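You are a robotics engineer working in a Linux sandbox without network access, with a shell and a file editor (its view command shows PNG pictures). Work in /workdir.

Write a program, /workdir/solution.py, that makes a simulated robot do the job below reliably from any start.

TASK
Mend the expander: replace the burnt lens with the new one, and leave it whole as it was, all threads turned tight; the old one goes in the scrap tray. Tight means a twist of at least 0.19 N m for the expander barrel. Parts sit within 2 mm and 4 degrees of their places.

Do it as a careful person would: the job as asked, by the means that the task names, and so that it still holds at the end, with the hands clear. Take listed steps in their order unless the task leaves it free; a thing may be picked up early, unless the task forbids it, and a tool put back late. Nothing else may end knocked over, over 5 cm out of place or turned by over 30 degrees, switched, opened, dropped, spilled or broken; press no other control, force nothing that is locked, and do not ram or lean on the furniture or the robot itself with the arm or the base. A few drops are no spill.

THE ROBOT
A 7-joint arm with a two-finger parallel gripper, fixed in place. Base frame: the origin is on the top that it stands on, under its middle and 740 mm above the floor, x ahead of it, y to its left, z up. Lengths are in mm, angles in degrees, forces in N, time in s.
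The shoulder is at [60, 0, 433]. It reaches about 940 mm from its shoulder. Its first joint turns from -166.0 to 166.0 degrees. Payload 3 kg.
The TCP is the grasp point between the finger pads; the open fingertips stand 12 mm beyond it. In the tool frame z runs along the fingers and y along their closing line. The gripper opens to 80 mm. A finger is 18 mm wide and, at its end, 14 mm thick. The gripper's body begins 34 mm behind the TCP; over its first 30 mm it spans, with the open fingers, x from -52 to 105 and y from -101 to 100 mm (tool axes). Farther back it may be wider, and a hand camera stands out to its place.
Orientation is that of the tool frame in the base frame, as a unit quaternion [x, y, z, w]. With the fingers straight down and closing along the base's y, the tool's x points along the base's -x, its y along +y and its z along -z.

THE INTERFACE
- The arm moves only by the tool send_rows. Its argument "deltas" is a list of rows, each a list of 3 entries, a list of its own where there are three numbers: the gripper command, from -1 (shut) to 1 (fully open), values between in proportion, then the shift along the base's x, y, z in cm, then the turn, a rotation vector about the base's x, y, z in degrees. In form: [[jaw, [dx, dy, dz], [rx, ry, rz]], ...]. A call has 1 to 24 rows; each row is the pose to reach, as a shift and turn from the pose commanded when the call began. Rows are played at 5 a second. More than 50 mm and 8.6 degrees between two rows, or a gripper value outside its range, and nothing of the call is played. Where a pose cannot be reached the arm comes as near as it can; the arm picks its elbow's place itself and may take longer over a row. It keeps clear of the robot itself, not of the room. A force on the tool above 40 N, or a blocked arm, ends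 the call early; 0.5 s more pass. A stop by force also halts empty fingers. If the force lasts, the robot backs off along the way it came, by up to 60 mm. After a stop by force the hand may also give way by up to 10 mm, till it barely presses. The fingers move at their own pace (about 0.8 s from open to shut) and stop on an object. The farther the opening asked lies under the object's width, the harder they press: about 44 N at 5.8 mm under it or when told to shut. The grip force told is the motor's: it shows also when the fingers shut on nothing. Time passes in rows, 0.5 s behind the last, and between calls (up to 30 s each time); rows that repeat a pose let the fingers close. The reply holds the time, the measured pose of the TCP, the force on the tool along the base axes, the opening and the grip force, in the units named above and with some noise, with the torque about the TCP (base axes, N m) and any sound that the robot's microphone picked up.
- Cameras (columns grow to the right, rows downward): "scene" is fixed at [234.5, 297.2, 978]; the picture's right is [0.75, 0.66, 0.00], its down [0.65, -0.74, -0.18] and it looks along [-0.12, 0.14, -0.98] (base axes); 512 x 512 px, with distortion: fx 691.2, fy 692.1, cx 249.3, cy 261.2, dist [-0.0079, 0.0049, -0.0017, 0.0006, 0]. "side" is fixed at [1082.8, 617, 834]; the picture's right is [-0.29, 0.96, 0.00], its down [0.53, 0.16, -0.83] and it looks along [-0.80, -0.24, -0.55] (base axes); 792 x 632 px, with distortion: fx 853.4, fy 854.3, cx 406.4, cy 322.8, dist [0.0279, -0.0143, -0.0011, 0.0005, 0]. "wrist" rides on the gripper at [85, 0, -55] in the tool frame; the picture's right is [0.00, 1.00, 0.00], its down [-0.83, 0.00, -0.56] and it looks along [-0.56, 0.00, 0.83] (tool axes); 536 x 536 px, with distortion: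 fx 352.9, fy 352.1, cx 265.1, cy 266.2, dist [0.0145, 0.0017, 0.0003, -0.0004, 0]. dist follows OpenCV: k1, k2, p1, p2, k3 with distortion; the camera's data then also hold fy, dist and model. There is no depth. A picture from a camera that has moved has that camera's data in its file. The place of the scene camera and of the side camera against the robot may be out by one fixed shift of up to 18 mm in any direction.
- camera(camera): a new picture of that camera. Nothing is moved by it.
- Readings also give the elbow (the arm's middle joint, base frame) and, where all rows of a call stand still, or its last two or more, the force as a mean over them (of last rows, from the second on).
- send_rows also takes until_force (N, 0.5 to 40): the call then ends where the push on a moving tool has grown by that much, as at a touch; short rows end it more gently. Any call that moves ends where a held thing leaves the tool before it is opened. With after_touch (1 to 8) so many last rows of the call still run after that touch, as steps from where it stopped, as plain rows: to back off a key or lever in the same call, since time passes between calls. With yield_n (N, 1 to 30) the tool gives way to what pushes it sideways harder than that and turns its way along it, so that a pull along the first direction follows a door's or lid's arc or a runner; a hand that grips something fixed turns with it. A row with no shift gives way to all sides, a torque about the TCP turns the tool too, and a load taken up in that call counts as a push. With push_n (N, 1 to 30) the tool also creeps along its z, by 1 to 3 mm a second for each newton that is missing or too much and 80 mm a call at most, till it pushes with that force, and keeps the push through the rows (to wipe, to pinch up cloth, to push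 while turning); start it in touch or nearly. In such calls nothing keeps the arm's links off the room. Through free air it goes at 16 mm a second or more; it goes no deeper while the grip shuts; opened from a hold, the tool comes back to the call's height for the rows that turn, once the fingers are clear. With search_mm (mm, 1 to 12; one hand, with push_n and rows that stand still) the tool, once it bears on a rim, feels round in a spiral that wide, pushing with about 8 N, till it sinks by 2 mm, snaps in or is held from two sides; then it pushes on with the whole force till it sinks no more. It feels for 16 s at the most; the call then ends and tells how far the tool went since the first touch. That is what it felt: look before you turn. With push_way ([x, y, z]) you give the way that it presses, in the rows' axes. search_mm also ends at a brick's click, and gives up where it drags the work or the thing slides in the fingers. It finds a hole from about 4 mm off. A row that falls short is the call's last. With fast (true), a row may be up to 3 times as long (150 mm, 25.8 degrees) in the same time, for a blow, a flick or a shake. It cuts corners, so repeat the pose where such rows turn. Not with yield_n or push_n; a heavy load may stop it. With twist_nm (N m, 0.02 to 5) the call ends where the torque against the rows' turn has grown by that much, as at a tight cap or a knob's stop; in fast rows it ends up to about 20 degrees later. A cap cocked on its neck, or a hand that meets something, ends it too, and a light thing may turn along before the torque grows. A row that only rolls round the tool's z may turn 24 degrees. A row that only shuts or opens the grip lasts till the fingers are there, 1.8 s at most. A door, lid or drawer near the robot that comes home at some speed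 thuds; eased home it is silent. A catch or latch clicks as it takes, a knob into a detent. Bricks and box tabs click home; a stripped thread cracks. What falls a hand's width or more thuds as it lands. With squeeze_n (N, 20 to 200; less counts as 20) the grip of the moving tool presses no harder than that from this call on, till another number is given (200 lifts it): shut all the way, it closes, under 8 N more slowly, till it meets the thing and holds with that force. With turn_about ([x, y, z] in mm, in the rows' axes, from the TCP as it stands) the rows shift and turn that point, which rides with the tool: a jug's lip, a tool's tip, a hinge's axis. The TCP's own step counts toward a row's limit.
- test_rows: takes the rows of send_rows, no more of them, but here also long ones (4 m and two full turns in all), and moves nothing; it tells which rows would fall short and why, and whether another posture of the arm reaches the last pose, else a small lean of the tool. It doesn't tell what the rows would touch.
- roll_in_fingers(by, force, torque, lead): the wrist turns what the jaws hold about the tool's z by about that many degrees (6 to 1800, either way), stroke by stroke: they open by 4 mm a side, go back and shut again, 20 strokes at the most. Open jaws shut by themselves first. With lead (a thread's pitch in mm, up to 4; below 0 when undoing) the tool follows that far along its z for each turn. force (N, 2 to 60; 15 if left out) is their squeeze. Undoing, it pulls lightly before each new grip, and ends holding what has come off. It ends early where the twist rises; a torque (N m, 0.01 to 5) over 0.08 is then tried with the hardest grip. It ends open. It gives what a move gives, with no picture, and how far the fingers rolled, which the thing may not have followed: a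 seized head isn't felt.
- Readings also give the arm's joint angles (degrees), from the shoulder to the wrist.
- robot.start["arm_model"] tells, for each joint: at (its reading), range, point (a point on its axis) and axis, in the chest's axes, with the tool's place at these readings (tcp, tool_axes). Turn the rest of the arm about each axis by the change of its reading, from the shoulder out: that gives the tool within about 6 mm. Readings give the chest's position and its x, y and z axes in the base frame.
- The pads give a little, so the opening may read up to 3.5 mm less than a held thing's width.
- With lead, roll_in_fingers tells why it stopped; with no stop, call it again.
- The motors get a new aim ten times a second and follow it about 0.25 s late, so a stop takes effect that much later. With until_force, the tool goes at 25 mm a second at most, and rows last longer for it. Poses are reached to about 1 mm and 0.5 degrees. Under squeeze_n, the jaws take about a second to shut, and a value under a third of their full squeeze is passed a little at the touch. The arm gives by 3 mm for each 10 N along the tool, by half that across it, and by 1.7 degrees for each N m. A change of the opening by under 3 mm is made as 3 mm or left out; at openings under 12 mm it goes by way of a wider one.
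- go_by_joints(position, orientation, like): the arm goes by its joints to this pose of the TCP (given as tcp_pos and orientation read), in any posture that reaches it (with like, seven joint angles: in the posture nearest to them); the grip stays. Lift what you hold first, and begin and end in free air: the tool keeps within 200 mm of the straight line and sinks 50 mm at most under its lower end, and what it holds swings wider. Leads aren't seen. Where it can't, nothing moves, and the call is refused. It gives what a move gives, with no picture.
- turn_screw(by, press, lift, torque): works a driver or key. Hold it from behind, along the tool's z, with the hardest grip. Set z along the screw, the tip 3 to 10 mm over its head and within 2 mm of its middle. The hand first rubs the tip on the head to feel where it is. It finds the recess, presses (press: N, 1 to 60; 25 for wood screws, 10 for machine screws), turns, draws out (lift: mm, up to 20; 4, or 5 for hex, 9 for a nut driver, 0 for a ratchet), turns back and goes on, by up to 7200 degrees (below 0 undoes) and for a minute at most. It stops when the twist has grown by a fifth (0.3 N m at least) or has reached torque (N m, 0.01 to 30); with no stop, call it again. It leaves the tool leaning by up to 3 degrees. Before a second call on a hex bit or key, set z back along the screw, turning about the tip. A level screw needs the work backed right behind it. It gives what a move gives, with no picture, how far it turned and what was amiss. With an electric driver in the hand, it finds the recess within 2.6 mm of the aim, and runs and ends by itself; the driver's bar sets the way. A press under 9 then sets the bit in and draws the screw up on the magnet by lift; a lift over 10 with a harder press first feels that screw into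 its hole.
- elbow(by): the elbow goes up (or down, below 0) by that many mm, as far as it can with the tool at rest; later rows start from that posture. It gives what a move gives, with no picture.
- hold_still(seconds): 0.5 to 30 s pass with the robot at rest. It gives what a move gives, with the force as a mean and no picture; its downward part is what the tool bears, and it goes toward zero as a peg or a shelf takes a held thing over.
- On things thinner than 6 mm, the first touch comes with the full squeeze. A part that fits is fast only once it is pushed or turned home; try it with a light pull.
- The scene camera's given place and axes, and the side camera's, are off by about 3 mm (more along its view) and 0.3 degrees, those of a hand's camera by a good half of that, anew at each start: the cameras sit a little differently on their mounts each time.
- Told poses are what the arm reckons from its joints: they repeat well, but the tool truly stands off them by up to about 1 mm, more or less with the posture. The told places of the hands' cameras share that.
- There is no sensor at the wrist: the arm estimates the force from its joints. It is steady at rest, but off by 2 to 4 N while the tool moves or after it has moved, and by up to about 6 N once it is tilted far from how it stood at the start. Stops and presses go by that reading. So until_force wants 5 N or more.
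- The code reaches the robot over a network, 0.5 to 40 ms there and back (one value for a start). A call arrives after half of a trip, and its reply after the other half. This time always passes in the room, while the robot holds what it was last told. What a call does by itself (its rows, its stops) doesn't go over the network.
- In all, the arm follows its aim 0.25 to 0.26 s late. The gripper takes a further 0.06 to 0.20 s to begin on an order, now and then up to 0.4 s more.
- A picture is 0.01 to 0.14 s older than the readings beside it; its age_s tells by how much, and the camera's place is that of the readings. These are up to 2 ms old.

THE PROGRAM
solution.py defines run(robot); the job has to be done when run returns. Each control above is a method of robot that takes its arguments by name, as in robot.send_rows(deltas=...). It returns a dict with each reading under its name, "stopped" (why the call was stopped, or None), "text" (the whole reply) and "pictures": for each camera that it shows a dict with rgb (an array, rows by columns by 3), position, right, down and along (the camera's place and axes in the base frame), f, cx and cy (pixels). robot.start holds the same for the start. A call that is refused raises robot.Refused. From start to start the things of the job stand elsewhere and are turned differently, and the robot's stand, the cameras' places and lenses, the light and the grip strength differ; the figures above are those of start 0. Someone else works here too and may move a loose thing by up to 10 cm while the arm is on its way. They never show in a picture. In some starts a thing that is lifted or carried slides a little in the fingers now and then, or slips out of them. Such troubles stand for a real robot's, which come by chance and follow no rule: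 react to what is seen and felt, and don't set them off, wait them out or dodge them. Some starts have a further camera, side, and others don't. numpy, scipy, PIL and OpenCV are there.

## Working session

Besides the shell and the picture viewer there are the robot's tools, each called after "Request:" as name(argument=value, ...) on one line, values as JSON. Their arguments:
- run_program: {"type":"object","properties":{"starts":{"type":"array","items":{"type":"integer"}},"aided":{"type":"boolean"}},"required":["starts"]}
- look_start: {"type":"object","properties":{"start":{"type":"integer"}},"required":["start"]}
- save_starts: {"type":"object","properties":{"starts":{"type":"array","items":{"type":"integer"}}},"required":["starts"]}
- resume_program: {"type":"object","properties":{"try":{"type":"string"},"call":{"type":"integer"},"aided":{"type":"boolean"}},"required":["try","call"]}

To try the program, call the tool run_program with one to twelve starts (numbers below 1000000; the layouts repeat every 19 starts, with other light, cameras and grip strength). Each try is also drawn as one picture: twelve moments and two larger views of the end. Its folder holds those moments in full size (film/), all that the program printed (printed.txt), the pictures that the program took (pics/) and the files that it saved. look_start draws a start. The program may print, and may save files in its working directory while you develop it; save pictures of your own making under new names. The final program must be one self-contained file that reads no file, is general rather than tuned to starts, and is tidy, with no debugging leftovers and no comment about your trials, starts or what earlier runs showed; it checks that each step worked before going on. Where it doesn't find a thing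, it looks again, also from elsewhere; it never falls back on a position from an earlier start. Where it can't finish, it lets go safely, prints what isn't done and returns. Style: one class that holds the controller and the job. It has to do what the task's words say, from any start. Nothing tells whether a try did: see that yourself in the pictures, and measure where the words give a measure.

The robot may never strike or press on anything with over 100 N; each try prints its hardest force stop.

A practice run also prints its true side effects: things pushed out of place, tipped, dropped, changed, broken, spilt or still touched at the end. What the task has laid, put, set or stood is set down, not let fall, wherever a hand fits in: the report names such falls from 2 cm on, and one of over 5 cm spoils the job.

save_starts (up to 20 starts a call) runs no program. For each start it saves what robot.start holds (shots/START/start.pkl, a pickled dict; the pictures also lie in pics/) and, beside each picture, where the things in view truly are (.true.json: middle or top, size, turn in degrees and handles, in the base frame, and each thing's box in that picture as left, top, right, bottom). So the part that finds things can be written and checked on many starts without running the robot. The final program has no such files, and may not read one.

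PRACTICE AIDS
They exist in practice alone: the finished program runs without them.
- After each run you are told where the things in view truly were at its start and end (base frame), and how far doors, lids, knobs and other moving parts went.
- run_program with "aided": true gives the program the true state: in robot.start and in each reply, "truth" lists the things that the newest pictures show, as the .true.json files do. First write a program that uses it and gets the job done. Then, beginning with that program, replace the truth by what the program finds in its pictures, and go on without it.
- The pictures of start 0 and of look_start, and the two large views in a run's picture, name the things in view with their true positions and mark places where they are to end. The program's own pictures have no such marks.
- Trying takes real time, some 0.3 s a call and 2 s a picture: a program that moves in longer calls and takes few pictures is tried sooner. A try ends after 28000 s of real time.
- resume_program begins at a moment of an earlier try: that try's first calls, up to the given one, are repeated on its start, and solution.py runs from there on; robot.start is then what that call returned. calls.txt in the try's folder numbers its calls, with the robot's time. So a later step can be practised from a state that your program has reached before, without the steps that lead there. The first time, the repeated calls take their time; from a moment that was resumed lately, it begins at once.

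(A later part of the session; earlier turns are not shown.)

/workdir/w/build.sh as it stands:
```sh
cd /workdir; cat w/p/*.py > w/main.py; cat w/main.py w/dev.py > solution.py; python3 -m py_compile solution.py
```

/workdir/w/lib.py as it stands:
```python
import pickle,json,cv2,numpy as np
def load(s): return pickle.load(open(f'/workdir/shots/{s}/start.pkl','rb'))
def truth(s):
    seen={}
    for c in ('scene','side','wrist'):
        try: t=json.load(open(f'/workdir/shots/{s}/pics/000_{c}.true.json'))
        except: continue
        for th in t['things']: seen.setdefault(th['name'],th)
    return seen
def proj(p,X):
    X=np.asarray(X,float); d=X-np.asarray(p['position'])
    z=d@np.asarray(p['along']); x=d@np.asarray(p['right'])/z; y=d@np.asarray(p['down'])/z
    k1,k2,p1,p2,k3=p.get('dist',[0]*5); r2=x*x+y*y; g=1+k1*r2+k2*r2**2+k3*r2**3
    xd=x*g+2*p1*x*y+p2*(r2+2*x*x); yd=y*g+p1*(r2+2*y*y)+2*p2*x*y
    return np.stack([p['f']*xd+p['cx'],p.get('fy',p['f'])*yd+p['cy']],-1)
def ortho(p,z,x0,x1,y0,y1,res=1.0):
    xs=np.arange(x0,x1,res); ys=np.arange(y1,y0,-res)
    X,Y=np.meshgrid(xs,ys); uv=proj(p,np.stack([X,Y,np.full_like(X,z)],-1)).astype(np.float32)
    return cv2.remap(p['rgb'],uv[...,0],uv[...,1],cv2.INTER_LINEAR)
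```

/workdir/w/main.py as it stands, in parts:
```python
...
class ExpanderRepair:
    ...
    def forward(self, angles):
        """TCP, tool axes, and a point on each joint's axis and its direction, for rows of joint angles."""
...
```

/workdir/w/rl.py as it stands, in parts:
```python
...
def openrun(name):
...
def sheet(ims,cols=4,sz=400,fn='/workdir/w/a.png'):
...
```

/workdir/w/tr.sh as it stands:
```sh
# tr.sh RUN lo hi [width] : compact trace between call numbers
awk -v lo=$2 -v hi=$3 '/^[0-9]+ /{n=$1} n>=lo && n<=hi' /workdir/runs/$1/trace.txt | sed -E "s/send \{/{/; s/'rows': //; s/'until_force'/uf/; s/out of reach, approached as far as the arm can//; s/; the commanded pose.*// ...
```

```bash
cd /workdir; sh w/tr.sh 072_start198 505 521 215; sh w/tr.sh 072_start198 72 100 190 | grep -v "^[0-9]* go_b {} .*0\.[0-9] q"; grep -n "barrel'" runs/072_start198/trace.txt | grep camera | head -8 | cut -c1-200
```

```text
505 {'squeeze_n': 40,(2,-1.0,[0.0,0.0,0.0])} R1143 t813.6 p[220.4,179.6,58.3] yaw -1.8 tilt 0.0 F[-0.2,0.3,1.5] w53.6 44.5 q[29,33,4,150,-142,4,-2]  
506 {(7,-1.0,[0.0,0.0,122.0])} R1146 t815.7 p[220.0,179.2,180.8] yaw -1.7 tilt 0.0 F[-0.6,1.4,-2.7] w53.6 43.7 q[88,12,-49,155,-147,-18,10]  
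507 go_b {} R1149 t817.3 p[93.9,302.7,180.9] yaw -1.7 tilt 0.0 F[1.5,0.8,-0.7] w53.6 43.5 q[116,20,-40,143,-147,-24,48]  
508 test_rows {(7,-1.0,[0.2,-0.2,-92.4])} every row is in reach
509 camera [('expander barrel',[95.0,302.0,161.0],180)]
  # hold barrel 27.75 [ -0.23  -0.   -58.3 ]
510 {uf: 6,(2,-1.0,[0.2,-0.2,-1.3])} R1153 t818.6 p[94.7,302.1,179.2] yaw -2.2 tilt 0.0 F[1.2,0.3,-1.6] w53.6 43.9 q[115,20,-40,143,-146,-24,48]  
  # lowered barrel [ 93.9  302.47  97.  ] -3.85
511 {uf: 8,(10,-1.0,[-0.6,0.4,-48.1])} R1157 t820.3 p[94.3,302.4,160.2] yaw -2.3 tilt 0.0 F[0.3,0.9,1.5] w53.6 44.0 q[110,22,-36,143,-142,-21,43] stopped in row 6: FORCE
512 camera [('expander barrel',[95.0,302.0,141.0],180)]
  # hold barrel None [ -0.23  -0.   -86.05]
  # lowered barrel [ 93.9  302.47  34.  ] 40.15
513 {'push_n': 10,(8,-1.0,[0.0,0.0,0.0])} R1166 t822.8 p[94.3,302.4,160.2] yaw -2.3 tilt 0.1 F[0.1,0.2,7.6] w53.6 43.6 q[110,22,-36,143,-142,-22,43]  
  # pressed 40.15
514 {'push_n': 10,'search_mm': 3,(4,-1.0,[0.0,0.0,0.0])} R1239 t839.5 p[96.3,304.1,160.2] yaw -3.6 tilt 0.4 F[-2.1,1.1,3.3] w53.6 44.4 q[110,22,-36,143,-140,-22,42]  ['the tool went since the first touch: [2.0,1.8,0
  # searched 40.15
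  # MISHAP the barrel did not go in
515 camera [('spacer tube',[94.0,302.0,65.0],0),('output lens',[94.0,302.0,83.0],0),('pressure ring',[94.0,303.0,95.0],0),('expander barrel',[97.0,304.0,141.0],180)]
516 {(3,-1.0,[0.0,0.0,47.9])} R1246 t841.1 p[96.8,304.1,206.4] yaw -2.5 tilt 0.2 F[-0.1,0.6,-1.4] w53.6 44.4 q[123,17,-47,143,-151,-28,53]  
517 go_b {} R1248 t842.5 p[210.4,250.6,208.1] yaw -2.4 tilt 0.3 F[-0.5,1.0,-2.0] w53.6 44.3 q[106,16,-55,146,-148,-27,25]  
518 test_rows {(11,-1.0,[-0.1,-0.3,-153.6])} every row is in reach
519 camera [('expander barrel',[211.0,250.0,189.0],180)]
  # hold barrel None [ -0.23  -0.   -86.05]
520 {uf: 8,(23,-1.0,[-0.1,-0.3,-111.0])} R1258 t848.3 p[210.1,250.1,96.9] yaw -1.9 tilt 0.5 F[1.5,-0.3,-1.5] w53.6 43.8 q[65,28,-18,147,-124,-10,-4]  
521 {uf: 6,(12,-1.0,[0.2,0.2,-14.4])} R1261 t851.3 p[210.6,250.5,82.7] yaw -1.9 tilt 0.1 F[0.9,1.4,-1.2] w53.6 44.1 q[57,30,-11,146,-124,-6,-5]  
  # lowered barrel [210.1  250.31   0.  ] -3.35
72 {(2,np.float64(0.62),[0.0,0.0,0.0])} R130 t116.8 p[93.9,301.7,91.7] yaw 91.0 tilt 0.1 F[-1.0,0.3,0.1] w64.8 0.1 q[88,30,-14,141,-137,-11,-57]  
73 {(3,np.float64(0.62),[0.0,0.0,0.0],[-0.1,0.1,-59.9])} R132 t118.0 p[92.7,301.8,92.0] yaw 31.0 tilt 0.2 F[-0.5,0.0,0.6] w64.8 0.1 q[94,29,-23,148,-108,-12,-28]  
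74 {(1,np.float64(0.62),[1.2,0.7,-0.6])} R132 t118.7 p[94.5,303.1,91.2] yaw 31.4 tilt 0.2 F[-0.8,-0.4,1.2] w64.8 0.1 q[93,30,-23,148,-108,-12,-29]  
75 {'squeeze_n': 40,(2,-1.0,[0.0,0.0,0.0])} R134 t120.7 p[94.6,303.0,91.2] yaw 31.6 tilt 0.2 F[13.4,0.0,-6.5] w53.6 44.0 q[92,29,-22,148,-108,-11,-29]  
76 {(3,-1.0,[0.0,0.0,0.0],[-0.1,0.1,59.5])} R136 t121.9 p[94.2,303.4,91.2] yaw 91.1 tilt 0.5 F[-3.3,1.5,0.6] w53.6 43.9 q[89,31,-15,141,-135,-12,-60]  
77 {uf: 9,(5,-1.0,[0.0,0.0,7.0])} R138 t123.4 p[95.1,303.0,97.9] yaw 91.0 tilt 0.5 F[-0.1,0.0,-1.8] w53.6 43.8 q[92,30,-18,141,-135,-13,-58]  
  # pull -37.87 6.7 [ 93.9  302.47]
78 {(5,-1.0,[0.0,0.0,81.3])} R141 t125.0 p[94.8,302.1,179.7] yaw 91.0 tilt 0.5 F[-0.5,-0.4,-1.8] w53.6 44.0 q[115,20,-40,143,-147,-24,-43]  
79 go_b {} R143 t126.4 p[192.9,227.9,180.1] yaw 51.1 tilt 0.2 F[-0.5,0.1,0.9] w0.0 24.1 q[96,15,-45,151,-146,-20,-31] the held thing left the tool
  # MISHAP the barrel has slipped out of the fingers
80 {(2,np.float64(0.25),[0.0,0.0,0.0])} R144 t127.9 p[191.8,228.8,179.5] yaw 51.2 tilt 0.1 F[-0.7,0.3,0.1] w50.4 0.0 q[96,15,-45,151,-146,-20,-30]  
81 camera [('new lens',[280.0,278.0,9.0],0),('spacer tube',[95.0,301.0,65.0],0),('output lens',[95.0,301.0,83.0],0),('pressure ring',[95.0,301.0,95.0],0),('expander barrel',[337.0,320.0,39.0
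83 {(2,np.float64(0.25),[0.0,-0.2,45.1])} R148 t130.9 p[94.4,302.2,186.2] yaw 90.9 tilt 0.0 F[0.5,-0.1,-0.5] w50.4 0.1 q[112,18,-35,142,-154,-24,-36]  
84 camera []
85 {(11,np.float64(0.25),[-0.5,0.3,-45.2],[-0.0,-0.0,-84.8])} R151 t133.9 p[93.0,302.7,141.4] yaw 6.2 tilt 0.1 F[1.0,-0.1,1.3] w50.4 0.0 q[119,28,-47,147,-119,-23,11]  
86 camera []
87 {(11,np.float64(0.25),[0.9,-0.2,-0.4],[0.1,0.1,84.9])} R155 t137.0 p[94.1,302.8,141.2] yaw 91.6 tilt 0.2 F[0.0,-0.2,0.4] w50.4 0.0 q[99,24,-24,142,-146,-18,-46]  
88 camera []
89 {(11,np.float64(0.25),[-0.2,-0.3,-0.2],[-0.0,-0.3,84.5])} R159 t140.1 p[94.3,302.2,140.4] yaw 176.0 tilt 0.3 F[-0.5,-0.1,1.2] w50.4 0.1 q[98,24,-21,141,-150,-18,-126]  
90 camera []
  # seated pressure ring [-0.15 -0.81] 1.0
  # identified barrel [335.78 316.55   0.  ]
  # stock ['burnt lens','spacer','output lens','pressure ring'] {'new lens': array([279.54,276.48,  0.  ]),'barrel': array([335.78,316.55,  0.  ])}
91 {(2,0.35,[0.0,0.0,0.0])} R163 t142.4 p[94.2,302.1,140.3] yaw 175.8 tilt 0.3 F[-0.5,-0.1,1.2] w54.4 0.2 q[98,24,-21,141,-150,-18,-125]  
93 test_rows {(3,0.35,[0.0,0.1,-37.2])} every row is in reach
94 camera []
95 {uf: 10,(1,0.35,[0.0,0.1,-7.9])} R169 t146.8 p[94.0,302.4,132.0] yaw 83.8 tilt 0.2 F[1.2,0.2,1.9] w54.4 0.1 q[97,25,-22,142,-146,-16,-38]  
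96 camera []
  # inspect pressure ring [ 93.9  302.47  87.  ] [ 0.04 -1.62  0.  ] 1.0
97 {uf: 8,(5,0.35,[-0.1,0.1,-21.3])} R172 t148.9 p[93.8,302.5,110.8] yaw 83.4 tilt 0.2 F[1.1,-0.3,2.9] w54.4 0.1 q[92,28,-17,141,-144,-13,-41]  
98 {uf: 8,(3,0.35,[0.1,-0.0,-5.1])} R173 t150.0 p[93.8,302.1,106.3] yaw 83.8 tilt 0.3 F[-0.3,0.0,2.0] w54.4 0.1 q[92,29,-17,141,-144,-13,-41]  
99 {'squeeze_n': 40,(2,-1.0,[0.0,0.0,0.0])} R176 t151.7 p[93.8,302.1,106.3] yaw 83.8 tilt 0.2 F[0.2,0.1,2.2] w41.0 43.8 q[92,29,-17,141,-144,-13,-41]  
100 {(2,-1.0,[0.0,0.0,35.0])} R178 t152.7 p[94.0,302.7,141.0] yaw 83.8 tilt 0.2 F[0.8,-0.5,-1.2] w41.0 43.8 q[101,24,-25,142,-147,-18,-37]  
84:81 camera [('new lens', [280.0, 278.0, 9.0], 0), ('spacer tube', [95.0, 301.0, 65.0], 0), ('output lens', [95.0, 301.0, 83.0], 0), ('pressure ring', [95.0, 301.0, 95.0], 0), ('expander barrel', [33
245:222 camera [('expander barrel', [221.0, 180.0, 161.0], 180)]
252:227 camera [('expander barrel', [221.0, 180.0, 39.0], 180)]
579:509 camera [('expander barrel', [95.0, 302.0, 161.0], 180)]
584:512 camera [('expander barrel', [95.0, 302.0, 141.0], 180)]
592:515 camera [('spacer tube', [94.0, 302.0, 65.0], 0), ('output lens', [94.0, 302.0, 83.0], 0), ('pressure ring', [94.0, 303.0, 95.0], 0), ('expander barrel', [97.0, 304.0, 141.0], 180)]
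596:519 camera [('expander barrel', [211.0, 250.0, 189.0], 180)]
603:524 camera [('expander barrel', [211.0, 250.0, 39.0], 180)]
```

```bash
cd /workdir/w; cat > t.py <<'E'
from rl import *
e,P=openrun('072_start198')
ks=[k for k in sorted(P) if 496<k<535 or 70<k<86]; print(ks)
sheet([(n,P[n]['rgb']) for n in ks[:12]],4,330)
E
python3 t.py
```

```text
[81, 84, 500, 502, 509, 512, 515, 519, 524, 527, 529, 531, 533]
```

View /workdir/w/a.png

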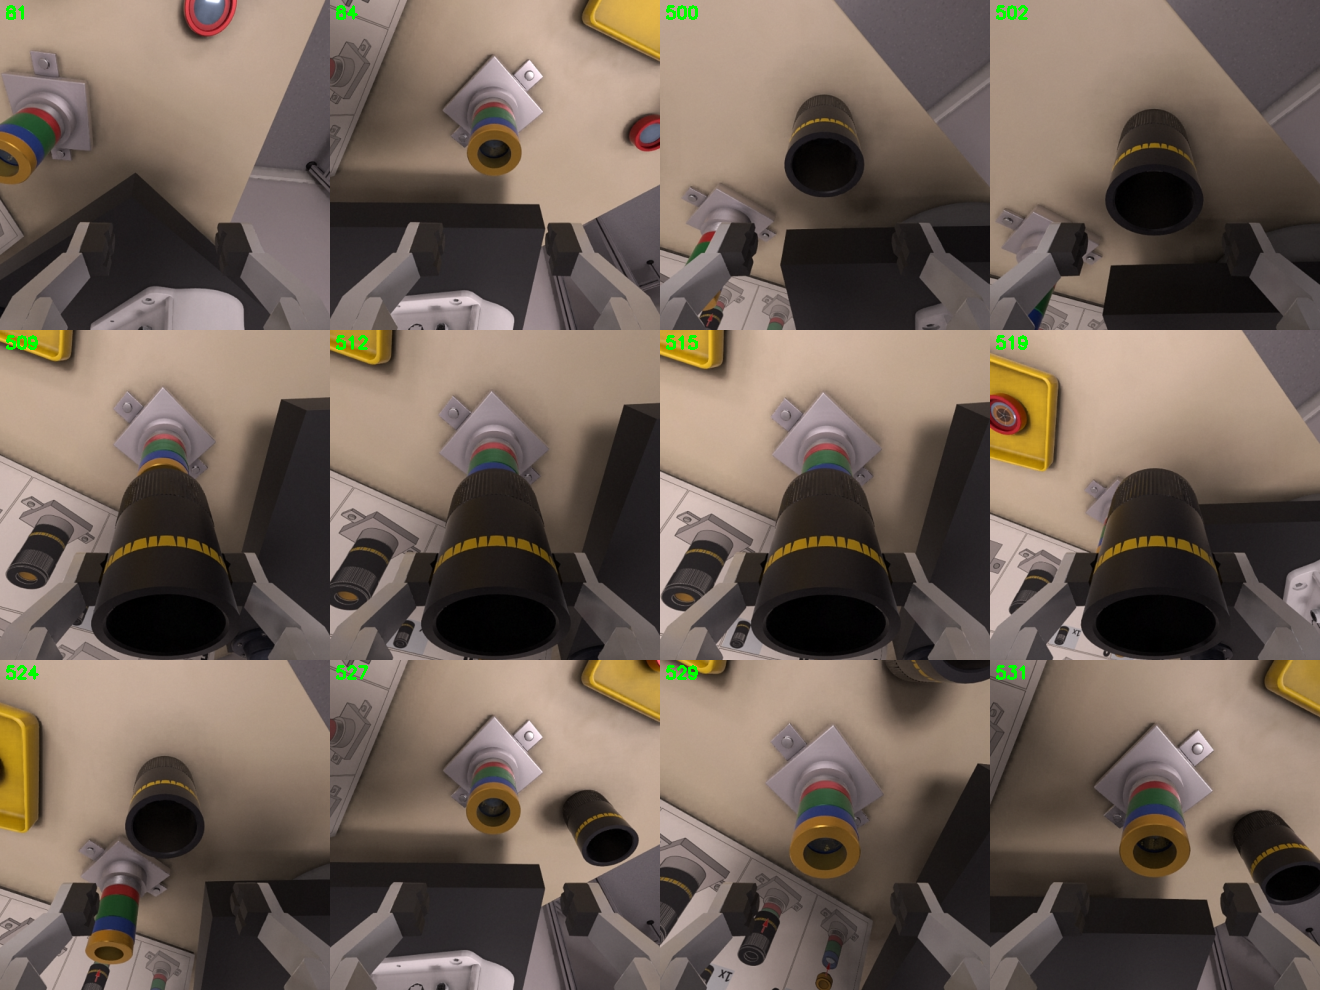

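```bash
cd /workdir; for f in runs/0[4-7]*/printed.txt; do if grep -q "slipped" $f; then echo "$(echo $f | cut -d/ -f2 | sed s/start//): $(grep -o 'the [a-z ]* has slipped' $f | sed 's/the //; s/ has slipped//' | tr '\n' ',') => $(tail -2 $f | grep -v 'Taking\|Not done\|  !' | tail -1 | cut -c1-70)"; fi; done; cat w/att.py
```

```text
040_76: spacer, => 
040_79: spacer, => 
045_72: spacer, => Stopped: not found standing upright: pressure ring, spacer.
046_88: new lens, => The expander is mended.
048_111: barrel, => The expander is mended.
049_128: barrel, => The expander is mended.
049_129: spacer, => Stopped: not found standing upright: pressure ring.
053_136: burnt lens, => The expander is mended.
060_151: burnt lens, => 
060_152: spacer, => The expander is mended.
060_155: spacer, => Stopped: the hand has no room for the spacer.
061_111: barrel,spacer, => The expander is mended.
061_129: barrel,spacer,output lens, => The expander is mended.
061_152: barrel, => While withdrawing: the hand has no room for the spacer.
061_155: pressure ring, => The expander is mended.
062_167: pressure ring, => Stopped: the barrel did not go home.
065_174: spacer, => Stopped: the spacer could not be taken where it was.
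065_180: barrel,pressure ring, => Stopped: the barrel did not go home.
068_2: pressure ring, => ok pressure ring [463.0, 286.0, 8.0] 180 call 91
070_0: pressure ring, => Stopped: it found no way there; nothing moved.
070_4: pressure ring, => The expander is mended.
070_7: pressure ring, => The expander is mended.
070_8: barrel, => The expander is mended.
071_180: spacer, => The expander is mended.
071_184: barrel,barrel, => The expander is mended.
071_187: barrel, => The expander is mended.
071_4: pressure ring, => The expander is mended.
072_193: spacer,output lens, => The expander is mended.
072_194: spacer, => The expander is mended.
072_196: pressure ring, => The expander is mended.
072_197: spacer, => Stopped: not found standing upright: spacer.
072_198: barrel,spacer, => Stopped: the barrel did not go in.
072_199: output lens, => Stopped: the pressure ring could not be taken where it was.
from rl import *
import re,time
from scipy.optimize import least_squares
NM = {'spacer': 'spacer tube', 'output lens': 'output lens', 'pressure ring': 'pressure ring', 'burnt lens': 'burnt lens', 'barrel': 'expander barrel', 'new lens': 'new lens'}
def patch(self, view, colour, place):
    mask = (view[colour] > 0.5) & ((colour != "gold") | (np.angle(view["chroma"], deg=True) < HUE))
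    mask = cv2.morphologyEx(mask.astype(np.uint8), cv2.MORPH_OPEN, np.ones((3, 3), np.uint8))
    hulls = [cv2.convexHull(c)[:, 0] for c in cv2.findContours(mask, cv2.RETR_EXTERNAL, cv2.CHAIN_APPROX_SIMPLE)[0]]
    pixel = self.project(view, place)
    return max(hulls, key=lambda h: cv2.contourArea(h) ** 0.5 - self.apart(h, pixel).mean(), default=np.zeros((1, 2)))
HUE=47
def attitude(self, views, part, place):
    colour, radius, low, high = self.sections((part,))[0]
    ways, rim = self.heading(np.arange(0, 360, 10)), self.heading(np.arange(0, 360, 8))
    shape = np.vstack([np.c_[size * rim, np.full(len(rim), z - (low + high) / 2)] for size, z in ((radius, low), (radius, high), (radius - 4, 0))])
    extents = np.concatenate([(patch(self, view, colour, place) @ ways.T).max(0) for view in views])
    def turn(pose): return Rotation.from_rotvec(np.r_[pose[3:], 0], degrees=True)
    def misses(pose, sign):
        points = pose[:3] + turn(pose).apply(sign * shape)
        return np.r_[np.concatenate([(self.project(view, points) @ ways.T).max(0) for view in views]) - extents, [points[:, 2].min()] * W]
    fits = [(least_squares(misses, np.r_[place, tilt * self.heading(way)], loss="cauchy", f_scale=1.5, args=(sign,), ftol=1e-3), sign) for sign in (1, -1) for tilt, way in ((0, 0), (70, 0), (70, 90), (70, 180), (70, 270))]
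    best, sign = min(fits, key=lambda f: f[0].cost)
    other = min(f[0].cost for f in fits if (f[1] * turn(f[0].x).apply(UP)) @ (sign * turn(best.x).apply(UP)) < 0)
    return best.x[:3], sign * turn(best.x).apply(UP), (abs(best.fun) < 2.5).mean(), best.cost, other, best.fun[-1]
W=4
if __name__=='__main__':
  for s in (0,2,4,5,7,9,12,13,16):
    r=f'052_start{s}'; e,P=openrun(r); tr=open(f'/workdir/runs/{r}/trace.txt').read()
    for m in re.finditer(r'examined (\D+) (\d+)',tr):
        part,n=m.group(1),int(m.group(2)); views=[e.tinted(P[k]) for k in (n-6,n-4,n-2,n)]; T=P[n]['truth'][NM[part]]; t=time.time()
        mid,ax,sh,c,o,lo=attitude(e,views,part,np.r_[np.array(T['centre'][:2])+[8,-8],20])
        cen=mid-ax*(2.5 if part!='barrel' else 0)
        print(s,part[:8],'true',T['centre'][2],T['tilt'],'| err',(cen-T['centre']).round(1),'tilt %.0f az %.0f (yaw %.0f) share %.2f cost %.0f/%.0f low %.1f t%.1f'%(np.degrees(np.arccos(ax[2])),np.degrees(np.arctan2(ax[1],ax[0])),T['yaw'],sh,c,o,lo,time.time()-t))
```

```bash
cd /workdir; cat > w/t.py <<'E'
import glob,re,pickle
for f in sorted(glob.glob('/workdir/runs/*/log.pkl')):
    try: L=pickle.load(open(f,'rb'))
    except Exception: continue
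    S={}
    for n,rep,pics,last in L['pics']:
        for t in rep.get('truth',[]) or []:
            if t['name'] in ('spacer tube','output lens','pressure ring','burnt lens','expander barrel','new lens') and 12<t['tilt']<168 and t['centre'][2]<45:
                S.setdefault((t['name'],round(t['tilt']/10)*10,round(t['centre'][2])),[]).append(n)
    if S: print(f.split('/')[-2],{k:(v[0],v[-1],len(v)) for k,v in S.items()})
E
python3 w/t.py; cat w/drop2.py
```

```text
NM = {'spacer': 'spacer tube', 'output lens': 'output lens', 'pressure ring': 'pressure ring', 'burnt lens': 'burnt lens'}
def _run(robot):
    e = ExpanderRepair(robot); rng = np.random.default_rng(int(robot.start['pictures']['wrist']['rgb'].sum() % 100000))
    def st(A):
        robot.camera(camera='wrist'); T = robot.truth
        return [(np.round(np.array(T[NM[p]]['centre']) - np.r_[A[:2], 0]).astype(int).tolist(), T[NM[p]]['tilt']) for p in PILE]
    def ok(s): return all(t < 3 and abs(c[2] - s[0][0][2] - z) < 1.5 for (c, t), z in zip(s, (0, 18, 30)))
    def short(s): return 'ok' if ok(s) else ' '.join('%d,%d,%d/%d' % (*c, t) for c, t in s)
    e.survey(); e.unscrew(); e.park(); table = rng.random() < TABLE
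    if table: e.pick(PILE); e.park()
    for k in range(7):
        A = e.places.get(PILE, e.seat(PILE))
        e.pick(PILE); e.held = None; h = rng.uniform(40, 90) if table else rng.uniform(15, 50); d = rng.uniform(1.5, 4)
        e.send(h * UP, count=3); e.send(np.r_[d * e.heading(rng.uniform(0, 360)), 0], np.r_[rng.uniform(3, 14 if table else 5) * e.heading(rng.uniform(0, 360)), 0], count=2); e.release()
        e.rise(150); s = st(A); line = 'drop %s h%d: %s' % ('T' if table else 'E', h, short(s))
        if ok(s):
            if table: e.places[PILE] = np.r_[A[:2] + s[0][0][:2], 0]
            else: e.stacked += PILE
            print(line); continue
        for j in range(3):
            try: e.take_stock(); done = True
            except InterruptedError: done = False
            except RuntimeError as err: print(line, err); return
            e.rise(150); s = st(A); line += ' | ' + short(s)
            if done: break
        print(line, [l for l in e.places if set(l) & set(PILE)])
        if not ok(s) or not (PILE in e.places or e.stacked[1:] == PILE): return
TABLE = 0.7Traceback (most recent call last):
  File "/workdir/w/t.py", line 6, in <module>
    for n,rep,pics,last in L['pics']:
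                           ~^^^^^^^^
TypeError: list indices must be integers or slices, not str
```

```bash
cd /workdir; sed -i 's/    S={}/    S={}\n    if not isinstance(L,dict): continue/' w/t.py; python3 w/t.py 2>&1 | cut -c1-250; cat w/drop.py | head -30
```

```text
029_start12 {('new lens', 100, 35): (296, 321, 12), ('output lens', 100, 29): (296, 321, 12), ('pressure ring', 100, 27): (296, 321, 12), ('expander barrel', 100, 33): (296, 321, 12)}
029_start4 {('new lens', 90, 21): (195, 264, 27), ('spacer tube', 90, 21): (195, 264, 26)}
029_start45 {('new lens', 90, 21): (495, 553, 22), ('spacer tube', 90, 21): (495, 553, 9), ('output lens', 90, 21): (495, 553, 22), ('pressure ring', 90, 21): (495, 553, 22)}
029_start7 {('new lens', 90, 21): (264, 297, 15), ('spacer tube', 90, 21): (264, 297, 14), ('output lens', 90, 21): (264, 297, 15), ('pressure ring', 90, 21): (264, 297, 15)}
029_start9 {('spacer tube', 90, 21): (71, 103, 13), ('output lens', 90, -719): (71, 103, 14), ('pressure ring', 90, -719): (71, 103, 14), ('expander barrel', 90, 27): (76, 103, 13), ('burnt lens', 90, 21): (81, 103, 10)}
031_start44 {('output lens', 50, 39): (178, 205, 12)}
031_start7 {('expander barrel', 120, -567): (230, 230, 1)}
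031_start9 {('output lens', 150, 18): (257, 284, 12)}
036_start1 {('output lens', 150, 17): (211, 211, 1)}
036_start3 {('spacer tube', 130, 25): (255, 255, 1), ('output lens', 20, 14): (255, 255, 1)}
036_start7 {('output lens', 150, 18): (105, 105, 1)}
037_start1 {('spacer tube', 90, 21): (136, 162, 13)}
037_start10 {('spacer tube', 90, 21): (125, 150, 7), ('output lens', 150, 18): (125, 152, 13)}
037_start3 {('spacer tube', 90, 21): (171, 198, 7)}
037_start4 {('spacer tube', 90, 21): (167, 193, 9), ('output lens', 30, 15): (167, 193, 13)}
037_start7 {('spacer tube', 90, 21): (143, 170, 8), ('output lens', 150, 17): (143, 170, 13)}
052_start0 {('spacer tube', 90, 21): (103, 135, 15)}
052_start1 {('expander barrel', 90, -713): (85, 89, 3)}
052_start13 {('expander barrel', 90, 27): (84, 100, 7)}
052_start2 {('spacer tube', 90, 21): (102, 128, 11), ('output lens', 90, 21): (102, 128, 11)}
052_start3 {('expander barrel', 90, 27): (85, 89, 3)}
052_start4 {('output lens', 90, 21): (103, 127, 11), ('pressure ring', 90, -719): (103, 127, 11)}
052_start5 {('spacer tube', 90, 21): (134, 167, 15), ('output lens', 90, 21): (134, 167, 15), ('pressure ring', 90, 21): (134, 167, 15)}
052_start7 {('spacer tube', 90, 21): (109, 147, 15), ('output lens', 90, 21): (109, 147, 15), ('pressure ring', 90, 21): (109, 147, 15)}
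070_start1 {('new lens', 130, 22): (216, 230, 3)}
070_start10 {('new lens', 130, 22): (227, 240, 3), ('new lens', 50, 19): (303, 303, 1)}
070_start3 {('spacer tube', 110, 25): (243, 249, 2), ('spacer tube', 120, 25): (255, 255, 1), ('spacer tube', 90, 21): (258, 375, 45)}
072_start197 {('spacer tube', 90, 21): (338, 452, 25)}

NM = {'spacer': 'spacer tube', 'output lens': 'output lens', 'pressure ring': 'pressure ring', 'burnt lens': 'burnt lens'}
def _run(robot):
    e = ExpanderRepair(robot); rng = np.random.default_rng(int(robot.start['tcp_pos'][0] * 10) % 1000 + int(robot.start['pictures']['wrist']['rgb'].sum() % 1000))
    def st():
        robot.camera(camera='wrist'); T = robot.truth
        return [(np.round(np.array(T[NM[p]]['centre']) - np.r_[A, 0]).astype(int).tolist(), T[NM[p]]['tilt']) for p in PILE]
    def ok(s): return all(t < 3 and abs(c[2] - z) < 1.5 for (c, t), z in zip(s, (65, 83, 95)))
    def short(s): return ' '.join('%d,%d,%d/%d' % (*c, t) for c, t in s)
    e.survey(); e.unscrew(); e.park(); A = np.round(e.axis)
    for k in range(10):
        load = PILE[rng.choice([0, 0, 1, 1, 2]):]
        e.pick(load); e.held = None; h = rng.uniform(8, 45); d = rng.uniform(1.5, 4.5)
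        e.send(h * UP, count=3); e.send(np.r_[d * e.heading(rng.uniform(0, 360)), 0], np.r_[rng.uniform(0, 6) * e.heading(rng.uniform(0, 360)), 0], count=2); e.release(); e.stacked += load
        e.set_jaws(66); e.rise(150); s = st(); line = 'drop %d h%d d%.1f: %s' % (len(load), h, d, '' if ok(s) else short(s))
        if any(np.hypot(*c[:2]) > 25 for c, t in s): print(line, 'OFF'); return
        y0 = sum(e.stroke()) / 2
        for yaw in (y0 - 45, y0 + 45, y0, y0 + 80):
            if ok(s): break
            e.move(np.r_[e.axis, 150], yaw)
            for z in (63, 87, 100):
                if e.move(np.r_[e.axis, z], yaw, step=5, until_force=8): line += ' STOP'
                else: e.grip(NEW); line += ' w%.0f' % e.now['width']; e.set_jaws(66)
            e.rise(150); s = st(); line += ' | y%d ' % yaw + ('ok' if ok(s) else short(s))
            if any(np.hypot(*c[:2]) > 25 for c, t in s): print(line, 'OFF'); return
        print(line)
        if not ok(s): return
```

```bash
cd /workdir; sh w/tr.sh 072_start198 289 299 250; sh w/tr.sh 072_start198 433 437 250;  sh w/tr.sh 072_start197 255 263 250; grep -h "rocking place" runs/072*/trace.txt runs/070*/trace.txt | sed -E 's/np.float64|array//g' | awk '{$1=$2=$3=""; print}' | sort | uniq | head -50 | cut -c1-70 | paste - - | column -t -s$'\t'; cat runs/072_start198/calls.txt | sed -n 293p | cut -c1-100; ls runs/072_start198/film
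```

```text
289 go_b {} R666 t447.9 p[330.2,299.8,139.8] yaw 168.2 tilt 0.2 F[-0.8,1.5,0.6] w40.7 43.5 q[49,16,-1,153,1,9,59]  
290 {uf: 8,(23,-1.0,[-0.1,0.5,-113.8])} R677 t453.0 p[330.3,300.9,26.3] yaw 167.7 tilt 0.1 F[0.6,0.6,0.4] w40.7 43.8 q[48,39,0,144,2,-4,58]  
291 {uf: 6,(13,-1.0,[-0.2,-0.6,-14.8])} R682 t455.9 p[330.4,300.7,15.7] yaw 168.2 tilt 0.4 F[0.6,-0.5,2.4] w40.7 44.2 q[47,41,0,143,1,-5,57] stopped in row 12: FORCE
  # rested [0.3  0.39 0.7 ]
292 {(2,np.float64(0.32),[0.0,0.0,0.0])} R683 t457.0 p[330.0,300.3,15.6] yaw 168.2 tilt 0.4 F[0.8,0.0,1.3] w52.6 0.1 q[47,41,0,143,1,-5,57]  
293 {uf: 15,(5,np.float64(0.32),[0.1,0.0,1.4],[-7.5,-34.6,-0.2])} R685 t458.9 p[329.9,301.3,17.3] yaw 167.9 tilt 34.2 F[0.7,-1.8,-0.2] w52.6 0.0 q[106,60,-28,144,32,-16,70] stopped in row 5: the arm was blocked (forearm on something outside)
294 {'squeeze_n': 40,(2,-1.0,[0.0,0.0,0.0])} R688 t460.0 p[330.7,301.1,17.2] yaw 167.7 tilt 34.2 F[0.2,-0.2,0.2] w40.7 44.0 q[105,60,-28,143,32,-16,70]  ['the forearm leant on something,up to 23 N']
295 {(1,-1.0,[0.0,0.0,14.8])} R690 t460.7 p[329.8,300.5,31.3] yaw 167.6 tilt 34.2 F[-0.1,-0.2,-1.3] w40.7 43.9 q[107,58,-29,145,32,-15,69]  ['the forearm leant on something,up to 22 N']
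296 {(12,-1.0,[0.0,0.0,0.0],[18.5,86.2,0.3])} R698 t463.7 p[329.3,300.3,32.3] yaw 168.2 tilt 54.1 F[-2.6,-0.8,-2.5] w40.7 44.4 q[0,56,30,120,8,52,31]  
297 {uf: 6,(13,-1.0,[0.8,0.0,-14.8])} R703 t466.8 p[330.5,300.4,17.5] yaw 168.0 tilt 54.1 F[-2.0,0.0,0.7] w40.7 44.4 q[0,58,29,118,8,52,31]  
  # rested [ 0.4   0.09 -3.5 ]
298 {(2,np.float64(0.32),[0.0,0.0,0.0])} R704 t467.9 p[330.6,300.2,16.1] yaw 168.0 tilt 54.1 F[-2.2,0.0,-0.2] w52.6 0.0 q[0,58,29,118,8,52,31]  
299 {uf: 15,(12,np.float64(0.32),[-16.2,3.4,4.9],[-18.4,-87.1,0.0])} R706 t471.0 p[314.2,304.5,21.5] yaw 167.6 tilt 35.1 F[0.8,-0.4,1.1] w52.6 0.1 q[110,60,-29,145,34,-14,72]  
433 {uf: 8,(23,-1.0,[-0.6,0.3,-114.6])} R1015 t701.5 p[339.6,290.4,25.9] yaw 166.1 tilt 0.2 F[-0.9,0.3,0.7] w41.0 43.9 q[46,39,0,145,1,-5,59]  
434 {uf: 6,(13,-1.0,[0.5,-0.1,-14.4])} R1019 t704.5 p[340.3,290.9,14.6] yaw 166.1 tilt 0.3 F[0.4,0.6,0.1] w41.0 44.1 q[46,42,0,143,1,-6,59] stopped in row 12: FORCE
  # rested [ 0.2   0.59 -0.4 ]
435 {(2,np.float64(0.32),[0.0,0.0,0.0])} R1019 t705.8 p[340.3,290.9,14.5] yaw 166.1 tilt 0.3 F[0.5,0.6,0.1] w53.3 0.2 q[46,42,0,143,1,-6,59]  
436 {uf: 15,(5,np.float64(0.32),[-0.2,-0.6,2.5],[-8.5,-33.7,-0.1])} R1021 t708.4 p[345.0,286.8,29.2] yaw 165.6 tilt 32.1 F[-0.5,0.7,-1.6] w53.3 0.0 q[100,56,-28,146,28,-16,70] stopped in row 5: the arm was blocked (forearm on something outside)
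437 {(6,np.float64(0.32),[0.0,0.0,110.8])} R1022 t710.1 p[345.0,286.4,140.2] yaw 165.6 tilt 31.9 F[0.0,0.9,-0.4] w53.3 0.0 q[119,40,-48,156,31,-5,62]  
255 {'squeeze_n': 40,(2,-1.0,[0.0,0.0,0.0])} R559 t421.7 p[440.2,-79.9,17.8] yaw 48.1 tilt 34.9 F[-0.4,-0.7,4.0] w41.0 25.8 q[52,61,-41,131,36,34,114]  
256 {(1,-1.0,[0.0,0.0,14.2])} R561 t422.4 p[438.8,-79.5,30.8] yaw 48.1 tilt 34.9 F[-0.2,-0.7,1.2] w41.0 25.7 q[56,61,-43,132,38,36,112]  
257 {(12,-1.0,[0.0,0.0,0.0],[66.1,-59.4,-0.1])} R565 t425.4 p[440.0,-80.0,31.5] yaw 47.9 tilt 54.0 F[-0.5,-1.1,-1.8] w41.0 26.0 q[-9,44,-16,139,109,65,1]  
258 {uf: 6,(12,-1.0,[0.0,0.0,-14.0])} R568 t428.0 p[439.5,-80.1,21.0] yaw 48.0 tilt 54.0 F[-0.8,-2.8,-0.4] w41.0 26.0 q[-10,46,-15,138,109,65,1] stopped in row 11: FORCE
  # rested [-0.5 -0.1  0. ]
259 {(2,np.float64(0.32),[0.0,0.0,0.0])} R570 t429.3 p[439.6,-80.2,20.9] yaw 48.4 tilt 54.0 F[-0.4,-2.3,-1.1] w53.0 0.1 q[-10,46,-16,138,109,65,1]  
260 {uf: 15,(12,np.float64(0.32),[11.1,12.1,0.1],[-66.5,59.2,-0.2])} R572 t432.4 p[450.0,-68.9,20.2] yaw 48.5 tilt 30.2 F[0.3,-0.4,1.3] w53.0 0.0 q[53,60,-41,131,42,33,109] stopped in row 12: the force on the tool passed its limit at 40 N (the readin
261 {'squeeze_n': 40,(2,-1.0,[0.0,0.0,0.0])} R576 t434.0 p[450.0,-69.0,20.1] yaw 48.3 tilt 30.3 F[0.1,-0.2,1.5] w41.3 25.7 q[53,60,-41,131,42,33,109]  
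262 {(1,-1.0,[0.0,0.0,11.9])} R577 t434.7 p[449.4,-69.0,32.0] yaw 48.3 tilt 30.3 F[-0.9,0.1,0.3] w41.3 25.6 q[55,60,-43,132,43,35,108]  
263 {(10,-1.0,[0.0,0.0,0.0],[55.2,-49.8,-0.5])} R582 t437.2 p[450.3,-68.7,32.4] yaw 47.9 tilt 44.0 F[-1.9,-2.0,-1.1] w41.3 25.8 q[-2,41,-16,140,113,53,5]  
293 458.9 s send_rows
00_0s.png
01_35s.png
02_72s.png
03_110s.png
04_154s.png
05_224s.png
06_359s.png
07_500s.png
08_652s.png
09_767s.png
10_906s.png
11_1059s.pngbash: column: command not found
```

```bash
cd /workdir/w; cat > t.py <<'E'
from rl import *
import re
for run,ns in (('072_start198',(292,293,296,436)),('072_start197',(254,257,260))):
    e,P=openrun(run); L=pickle.load(open(f'/workdir/runs/{run}/log.pkl','rb'))
    for n,name,q0,q1,w in L['path']:
        if n in ns:
            tcp,tool,piv,ax=e.forward(np.array([q1])); print(run,n,np.round(q1),'tcp',tcp[0].round(),'elbow',piv[0,3].round(),'wrist',piv[0,5].round(),'j7',piv[0,6].round())
E
python3 t.py; cd ..; for r in runs/070* runs/072*; do grep -H "leant\|blocked\|passed its limit" $r/trace.txt | sed -E 's/.*runs\/(.*)\/trace.txt:([0-9]+) .* p(\[[^]]*\]) yaw ([-0-9.]+) tilt ([0-9.]+).* q(\[[^]]*\])(.*)/\1 \2 \3 yaw \4 tilt \5 \6 \7/' | cut -c1-170; done
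```

```text
072_start198 292 [ 47.  42.   1. 144.   2.  -6.  58.] tcp [329. 300.  16.] elbow [244. 201. 613.] wrist [270. 236. 223.] j7 [330. 300. 116.]
072_start198 293 [106.  61. -29. 144.  32. -16.  71.] tcp [330. 301.  18.] elbow [ 12. 310. 525.] wrist [175. 250. 172.] j7 [275. 313. 100.]
072_start198 296 [ -0.  56.  30. 120.   9.  53.  32.] tcp [329. 300.  32.] elbow [363.  40. 549.] wrist [441. 228. 214.] j7 [408. 283.  91.]
072_start198 436 [101.  57. -29. 146.  29. -17.  70.] tcp [345. 287.  29.] elbow [ 42. 306. 546.] wrist [193. 241. 189.] j7 [293. 300. 114.]
072_start197 254 [ 52.  62. -41. 131.  36.  35. 114.] tcp [440. -80.  18.] elbow [291. 211. 528.] wrist [440.  37. 209.] j7 [478. -39. 100.]
072_start197 257 [-10.  44. -16. 140. 109.  66.   1.] tcp [440. -80.  31.] elbow [329. -70. 604.] wrist [ 361. -164.  224.] j7 [ 386. -140.   90.]
072_start197 260 [ 54.  61. -41. 132.  43.  34. 109.] tcp [450. -69.  20.] elbow [286. 214. 533.] wrist [441.  45. 214.] j7 [484. -32. 106.]
070_start1 270 [-90.7, -458.6, 16.8] yaw -17.9 tilt 36.2 [-49, 64, -39, 124, 14, 20, 105]  stopped in row 5: the force on the tool passed its limit at 40 N (the readings 
070_start1 408 [-79.8, -439.4, 17.0] yaw -17.7 tilt 36.4 [-46, 63, -40, 128, 18, 18, 104]  stopped in row 5: the force on the tool passed its limit at 40 N (the readings 
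070_start1 463 [-79.9, -439.5, 16.0] yaw -17.8 tilt 35.9 [-47, 63, -39, 128, 18, 17, 104]  stopped in row 5: the force on the tool passed its limit at 40 N (the readings 
070_start17 288 [-99.1, -519.3, 16.4] yaw 28.2 tilt 36.0 [-59, 66, -33, 125, 17, -15, 62]  stopped in row 5: the force on the tool passed its limit at 40 N (the readings 
070_start18 222 [399.2, -99.8, 16.8] yaw 73.7 tilt 35.9 [52, 59, -34, 145, 28, 7, 102]  stopped in row 5: the force on the tool passed its limit at 40 N (the readings are
070_start18 277 [400.9, -100.4, 16.8] yaw 73.7 tilt 36.0 [52, 59, -35, 144, 29, 8, 102]  stopped in row 5: the force on the tool passed its limit at 40 N (the readings ar
070_start18 420 [489.4, -79.7, 16.6] yaw 109.4 tilt 35.7 [49, 63, -33, 139, 26, -12, 75]  stopped in row 5: the force on the tool passed its limit at 40 N (the readings a
070_start7 210 [530.3, -99.5, 16.4] yaw 93.0 tilt 35.7 [46, 63, -39, 130, 10, 6, 98]  stopped in row 5: the force on the tool passed its limit at 40 N (the readings are f
070_start8 338 [410.4, 341.1, 18.3] yaw 134.6 tilt 37.0 [102, 64, -40, 124, 13, 20, 107]  stopped in row 2: the force on the tool passed its limit at 40 N (the readings a
070_start8 392 [410.1, 340.5, 16.3] yaw 133.9 tilt 35.8 [100, 63, -39, 123, 13, 20, 106]  stopped in row 5: the force on the tool passed its limit at 40 N (the readings a
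072_start191 531 [97.0, -280.2, 91.7] yaw -118.9 tilt 0.1 [-82, 28, -11, 146, -132, -7, -20]  stopped in row 10: the force on the tool passed its limit at 40 N (the readi
072_start197 260 [450.0, -68.9, 20.2] yaw 48.5 tilt 30.2 [53, 60, -41, 131, 42, 33, 109]  stopped in row 12: the force on the tool passed its limit at 40 N (the readings 
072_start198 293 [329.9, 301.3, 17.3] yaw 167.9 tilt 34.2 [106, 60, -28, 144, 32, -16, 70]  stopped in row 5: the arm was blocked (forearm on something outside); the comm
072_start198 294 [330.7, 301.1, 17.2] yaw 167.7 tilt 34.2 [105, 60, -28, 143, 32, -16, 70]   ['the forearm leant on something, up to 23 N']
072_start198 295 [329.8, 300.5, 31.3] yaw 167.6 tilt 34.2 [107, 58, -29, 145, 32, -15, 69]   ['the forearm leant on something, up to 22 N']
072_start198 436 [345.0, 286.8, 29.2] yaw 165.6 tilt 32.1 [100, 56, -28, 146, 28, -16, 70]  stopped in row 5: the arm was blocked (forearm on something outside); the comm
```

View /workdir/runs/072_start198/film.png

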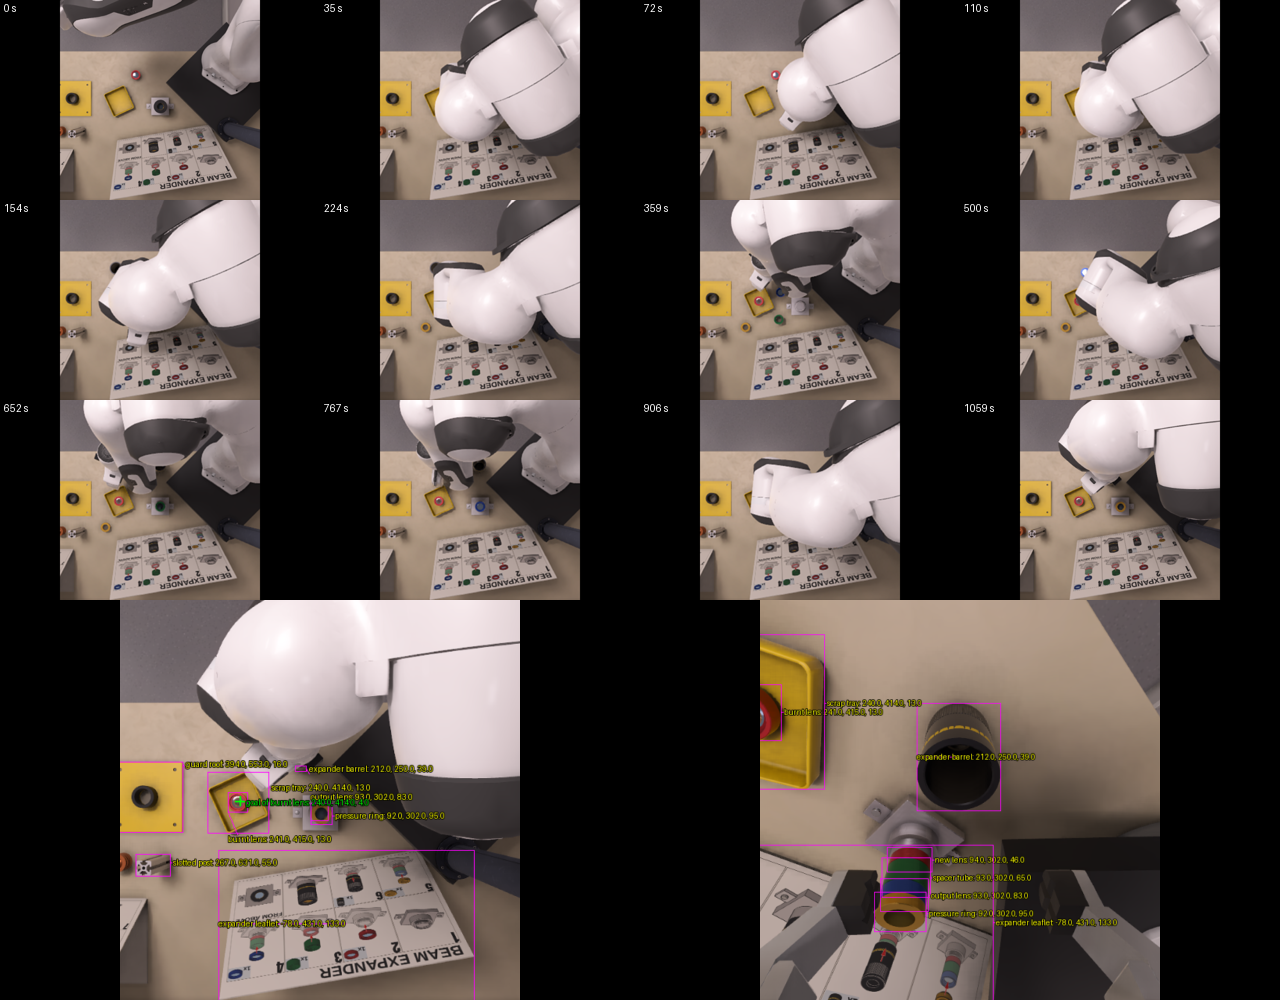

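```bash
cd /workdir/w; cat rk2.py; cat ed.py; sh -c 'cd ..; sh w/build.sh'; python3 rk2.py 2>&1 | tail -22
```

```text
from rl import *
import time
M=pickle.load(open('maps19.pkl','rb'))
for lay in sorted(M):
    m=M[lay][0]
    r=R(); r.start=load(lay); e=ExpanderRepair(r); L=[]; e.log=lambda *a:L.append(a)
    e.axis,e.places,e.tray=m['axis'],dict(m['places']),m['tray']; e.table_map=m['table_map'].astype(np.float32); e.air_map=m['air_map'].astype(np.float32)
    for part in (BARREL,RING,OUTPUT,SPACER):
        e.stacked.remove(part); e.places[part]=e.parking(part)
    e.stacked=[]; out=[]; t=time.time()
    for part in (NEW,SPACER,OUTPUT,RING):
        try: e.rocking_place(part)
        except RuntimeError: pass
        (s,yaw),room=L[-1][1:]; out.append('%3.0f(%d,%4.0f)'%(room,e.polar(s)[0],yaw-e.polar(s)[1]))
        del e.places[part]; e.stacked.append(part)
    print(lay,*out,'t%.1f'%((time.time()-t)/4))
def rep(f,a,b):
    p=f'/workdir/w/p/{f}.py'; s=open(p).read()
    assert s.count(a)==1,(f,s.count(a),a[:60]); open(p,'w').write(s.replace(a,b))
def fn(f,name,new):
    """replace a method"""
    import re
    p=f'/workdir/w/p/{f}.py'; s=open(p).read()
    m=re.search(r'(    @\w+\n)?    def '+name+r'\(.*?\n\n(?=    def |    @|    # ----|\ndef |\Z)',s,re.S); assert m,name
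    open(p,'w').write(s[:m.start()]+new+s[m.end():])
0  30(417, -90)  27(411,  75)  36(422,  90)  36(422,  90) t3.1
1  10(502,  90)  10(502,  90)  23(471,  90)  26(485, 120) t1.6
2   3(353,  90)  17(433, 120)  17(433, 120)  17(433, 120) t2.5
3  -3(373, 135)  -3(373, 135)   6(432, 105)   6(432, 105) t1.1
4  17(478,  75)  17(478,  75)  21(475, 120)  43(446,  75) t1.6
5  -3(498, 105)  -3(498, 105)  12(462,  90)  12(462,  90) t1.7
6  11(522, 135)  11(522, 135)  22(490,  90)  27(461,  75) t1.2
7  -9(349, 105)  -9(349, 105)  -9(349, 105)  -9(349, 105) t1.8
8  -1(360, -90)  -1(358, 105)   3(473,  90)  12(396, 120) t0.7
9   2(487,  90)  13(459, 120)  13(459, 120)  23(424, 105) t1.2
10  -0(421,  60)   5(417,  60)   5(417,  60)  15(379, 120) t1.2
11   1(348, 135)   3(544, 105)   4(515,  90)   5(380, -90) t0.8
12  10(581, 135)  10(581, 135)  10(581, 135)  20(342, 120) t1.4
13  12(461, 120)  12(461, 120)  12(421, -75)  27(420,  90) t1.5
14  14(497, 105)  21(490, 105)  30(485, 120)  41(463, 105) t2.3
15   6(496, 105)  12(393, -75)  14(393,  75)  25(411, -90) t1.1
16  10(478, 135)  18(500,  90)  18(500,  90)  41(456, 105) t1.2
17   8(531, 135)  16(493, -75)  17(455,-105)  17(455,-105) t2.1
18  -0(490, 105)  23(437, 120)  23(437, 120)  23(437, 120) t1.6
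```

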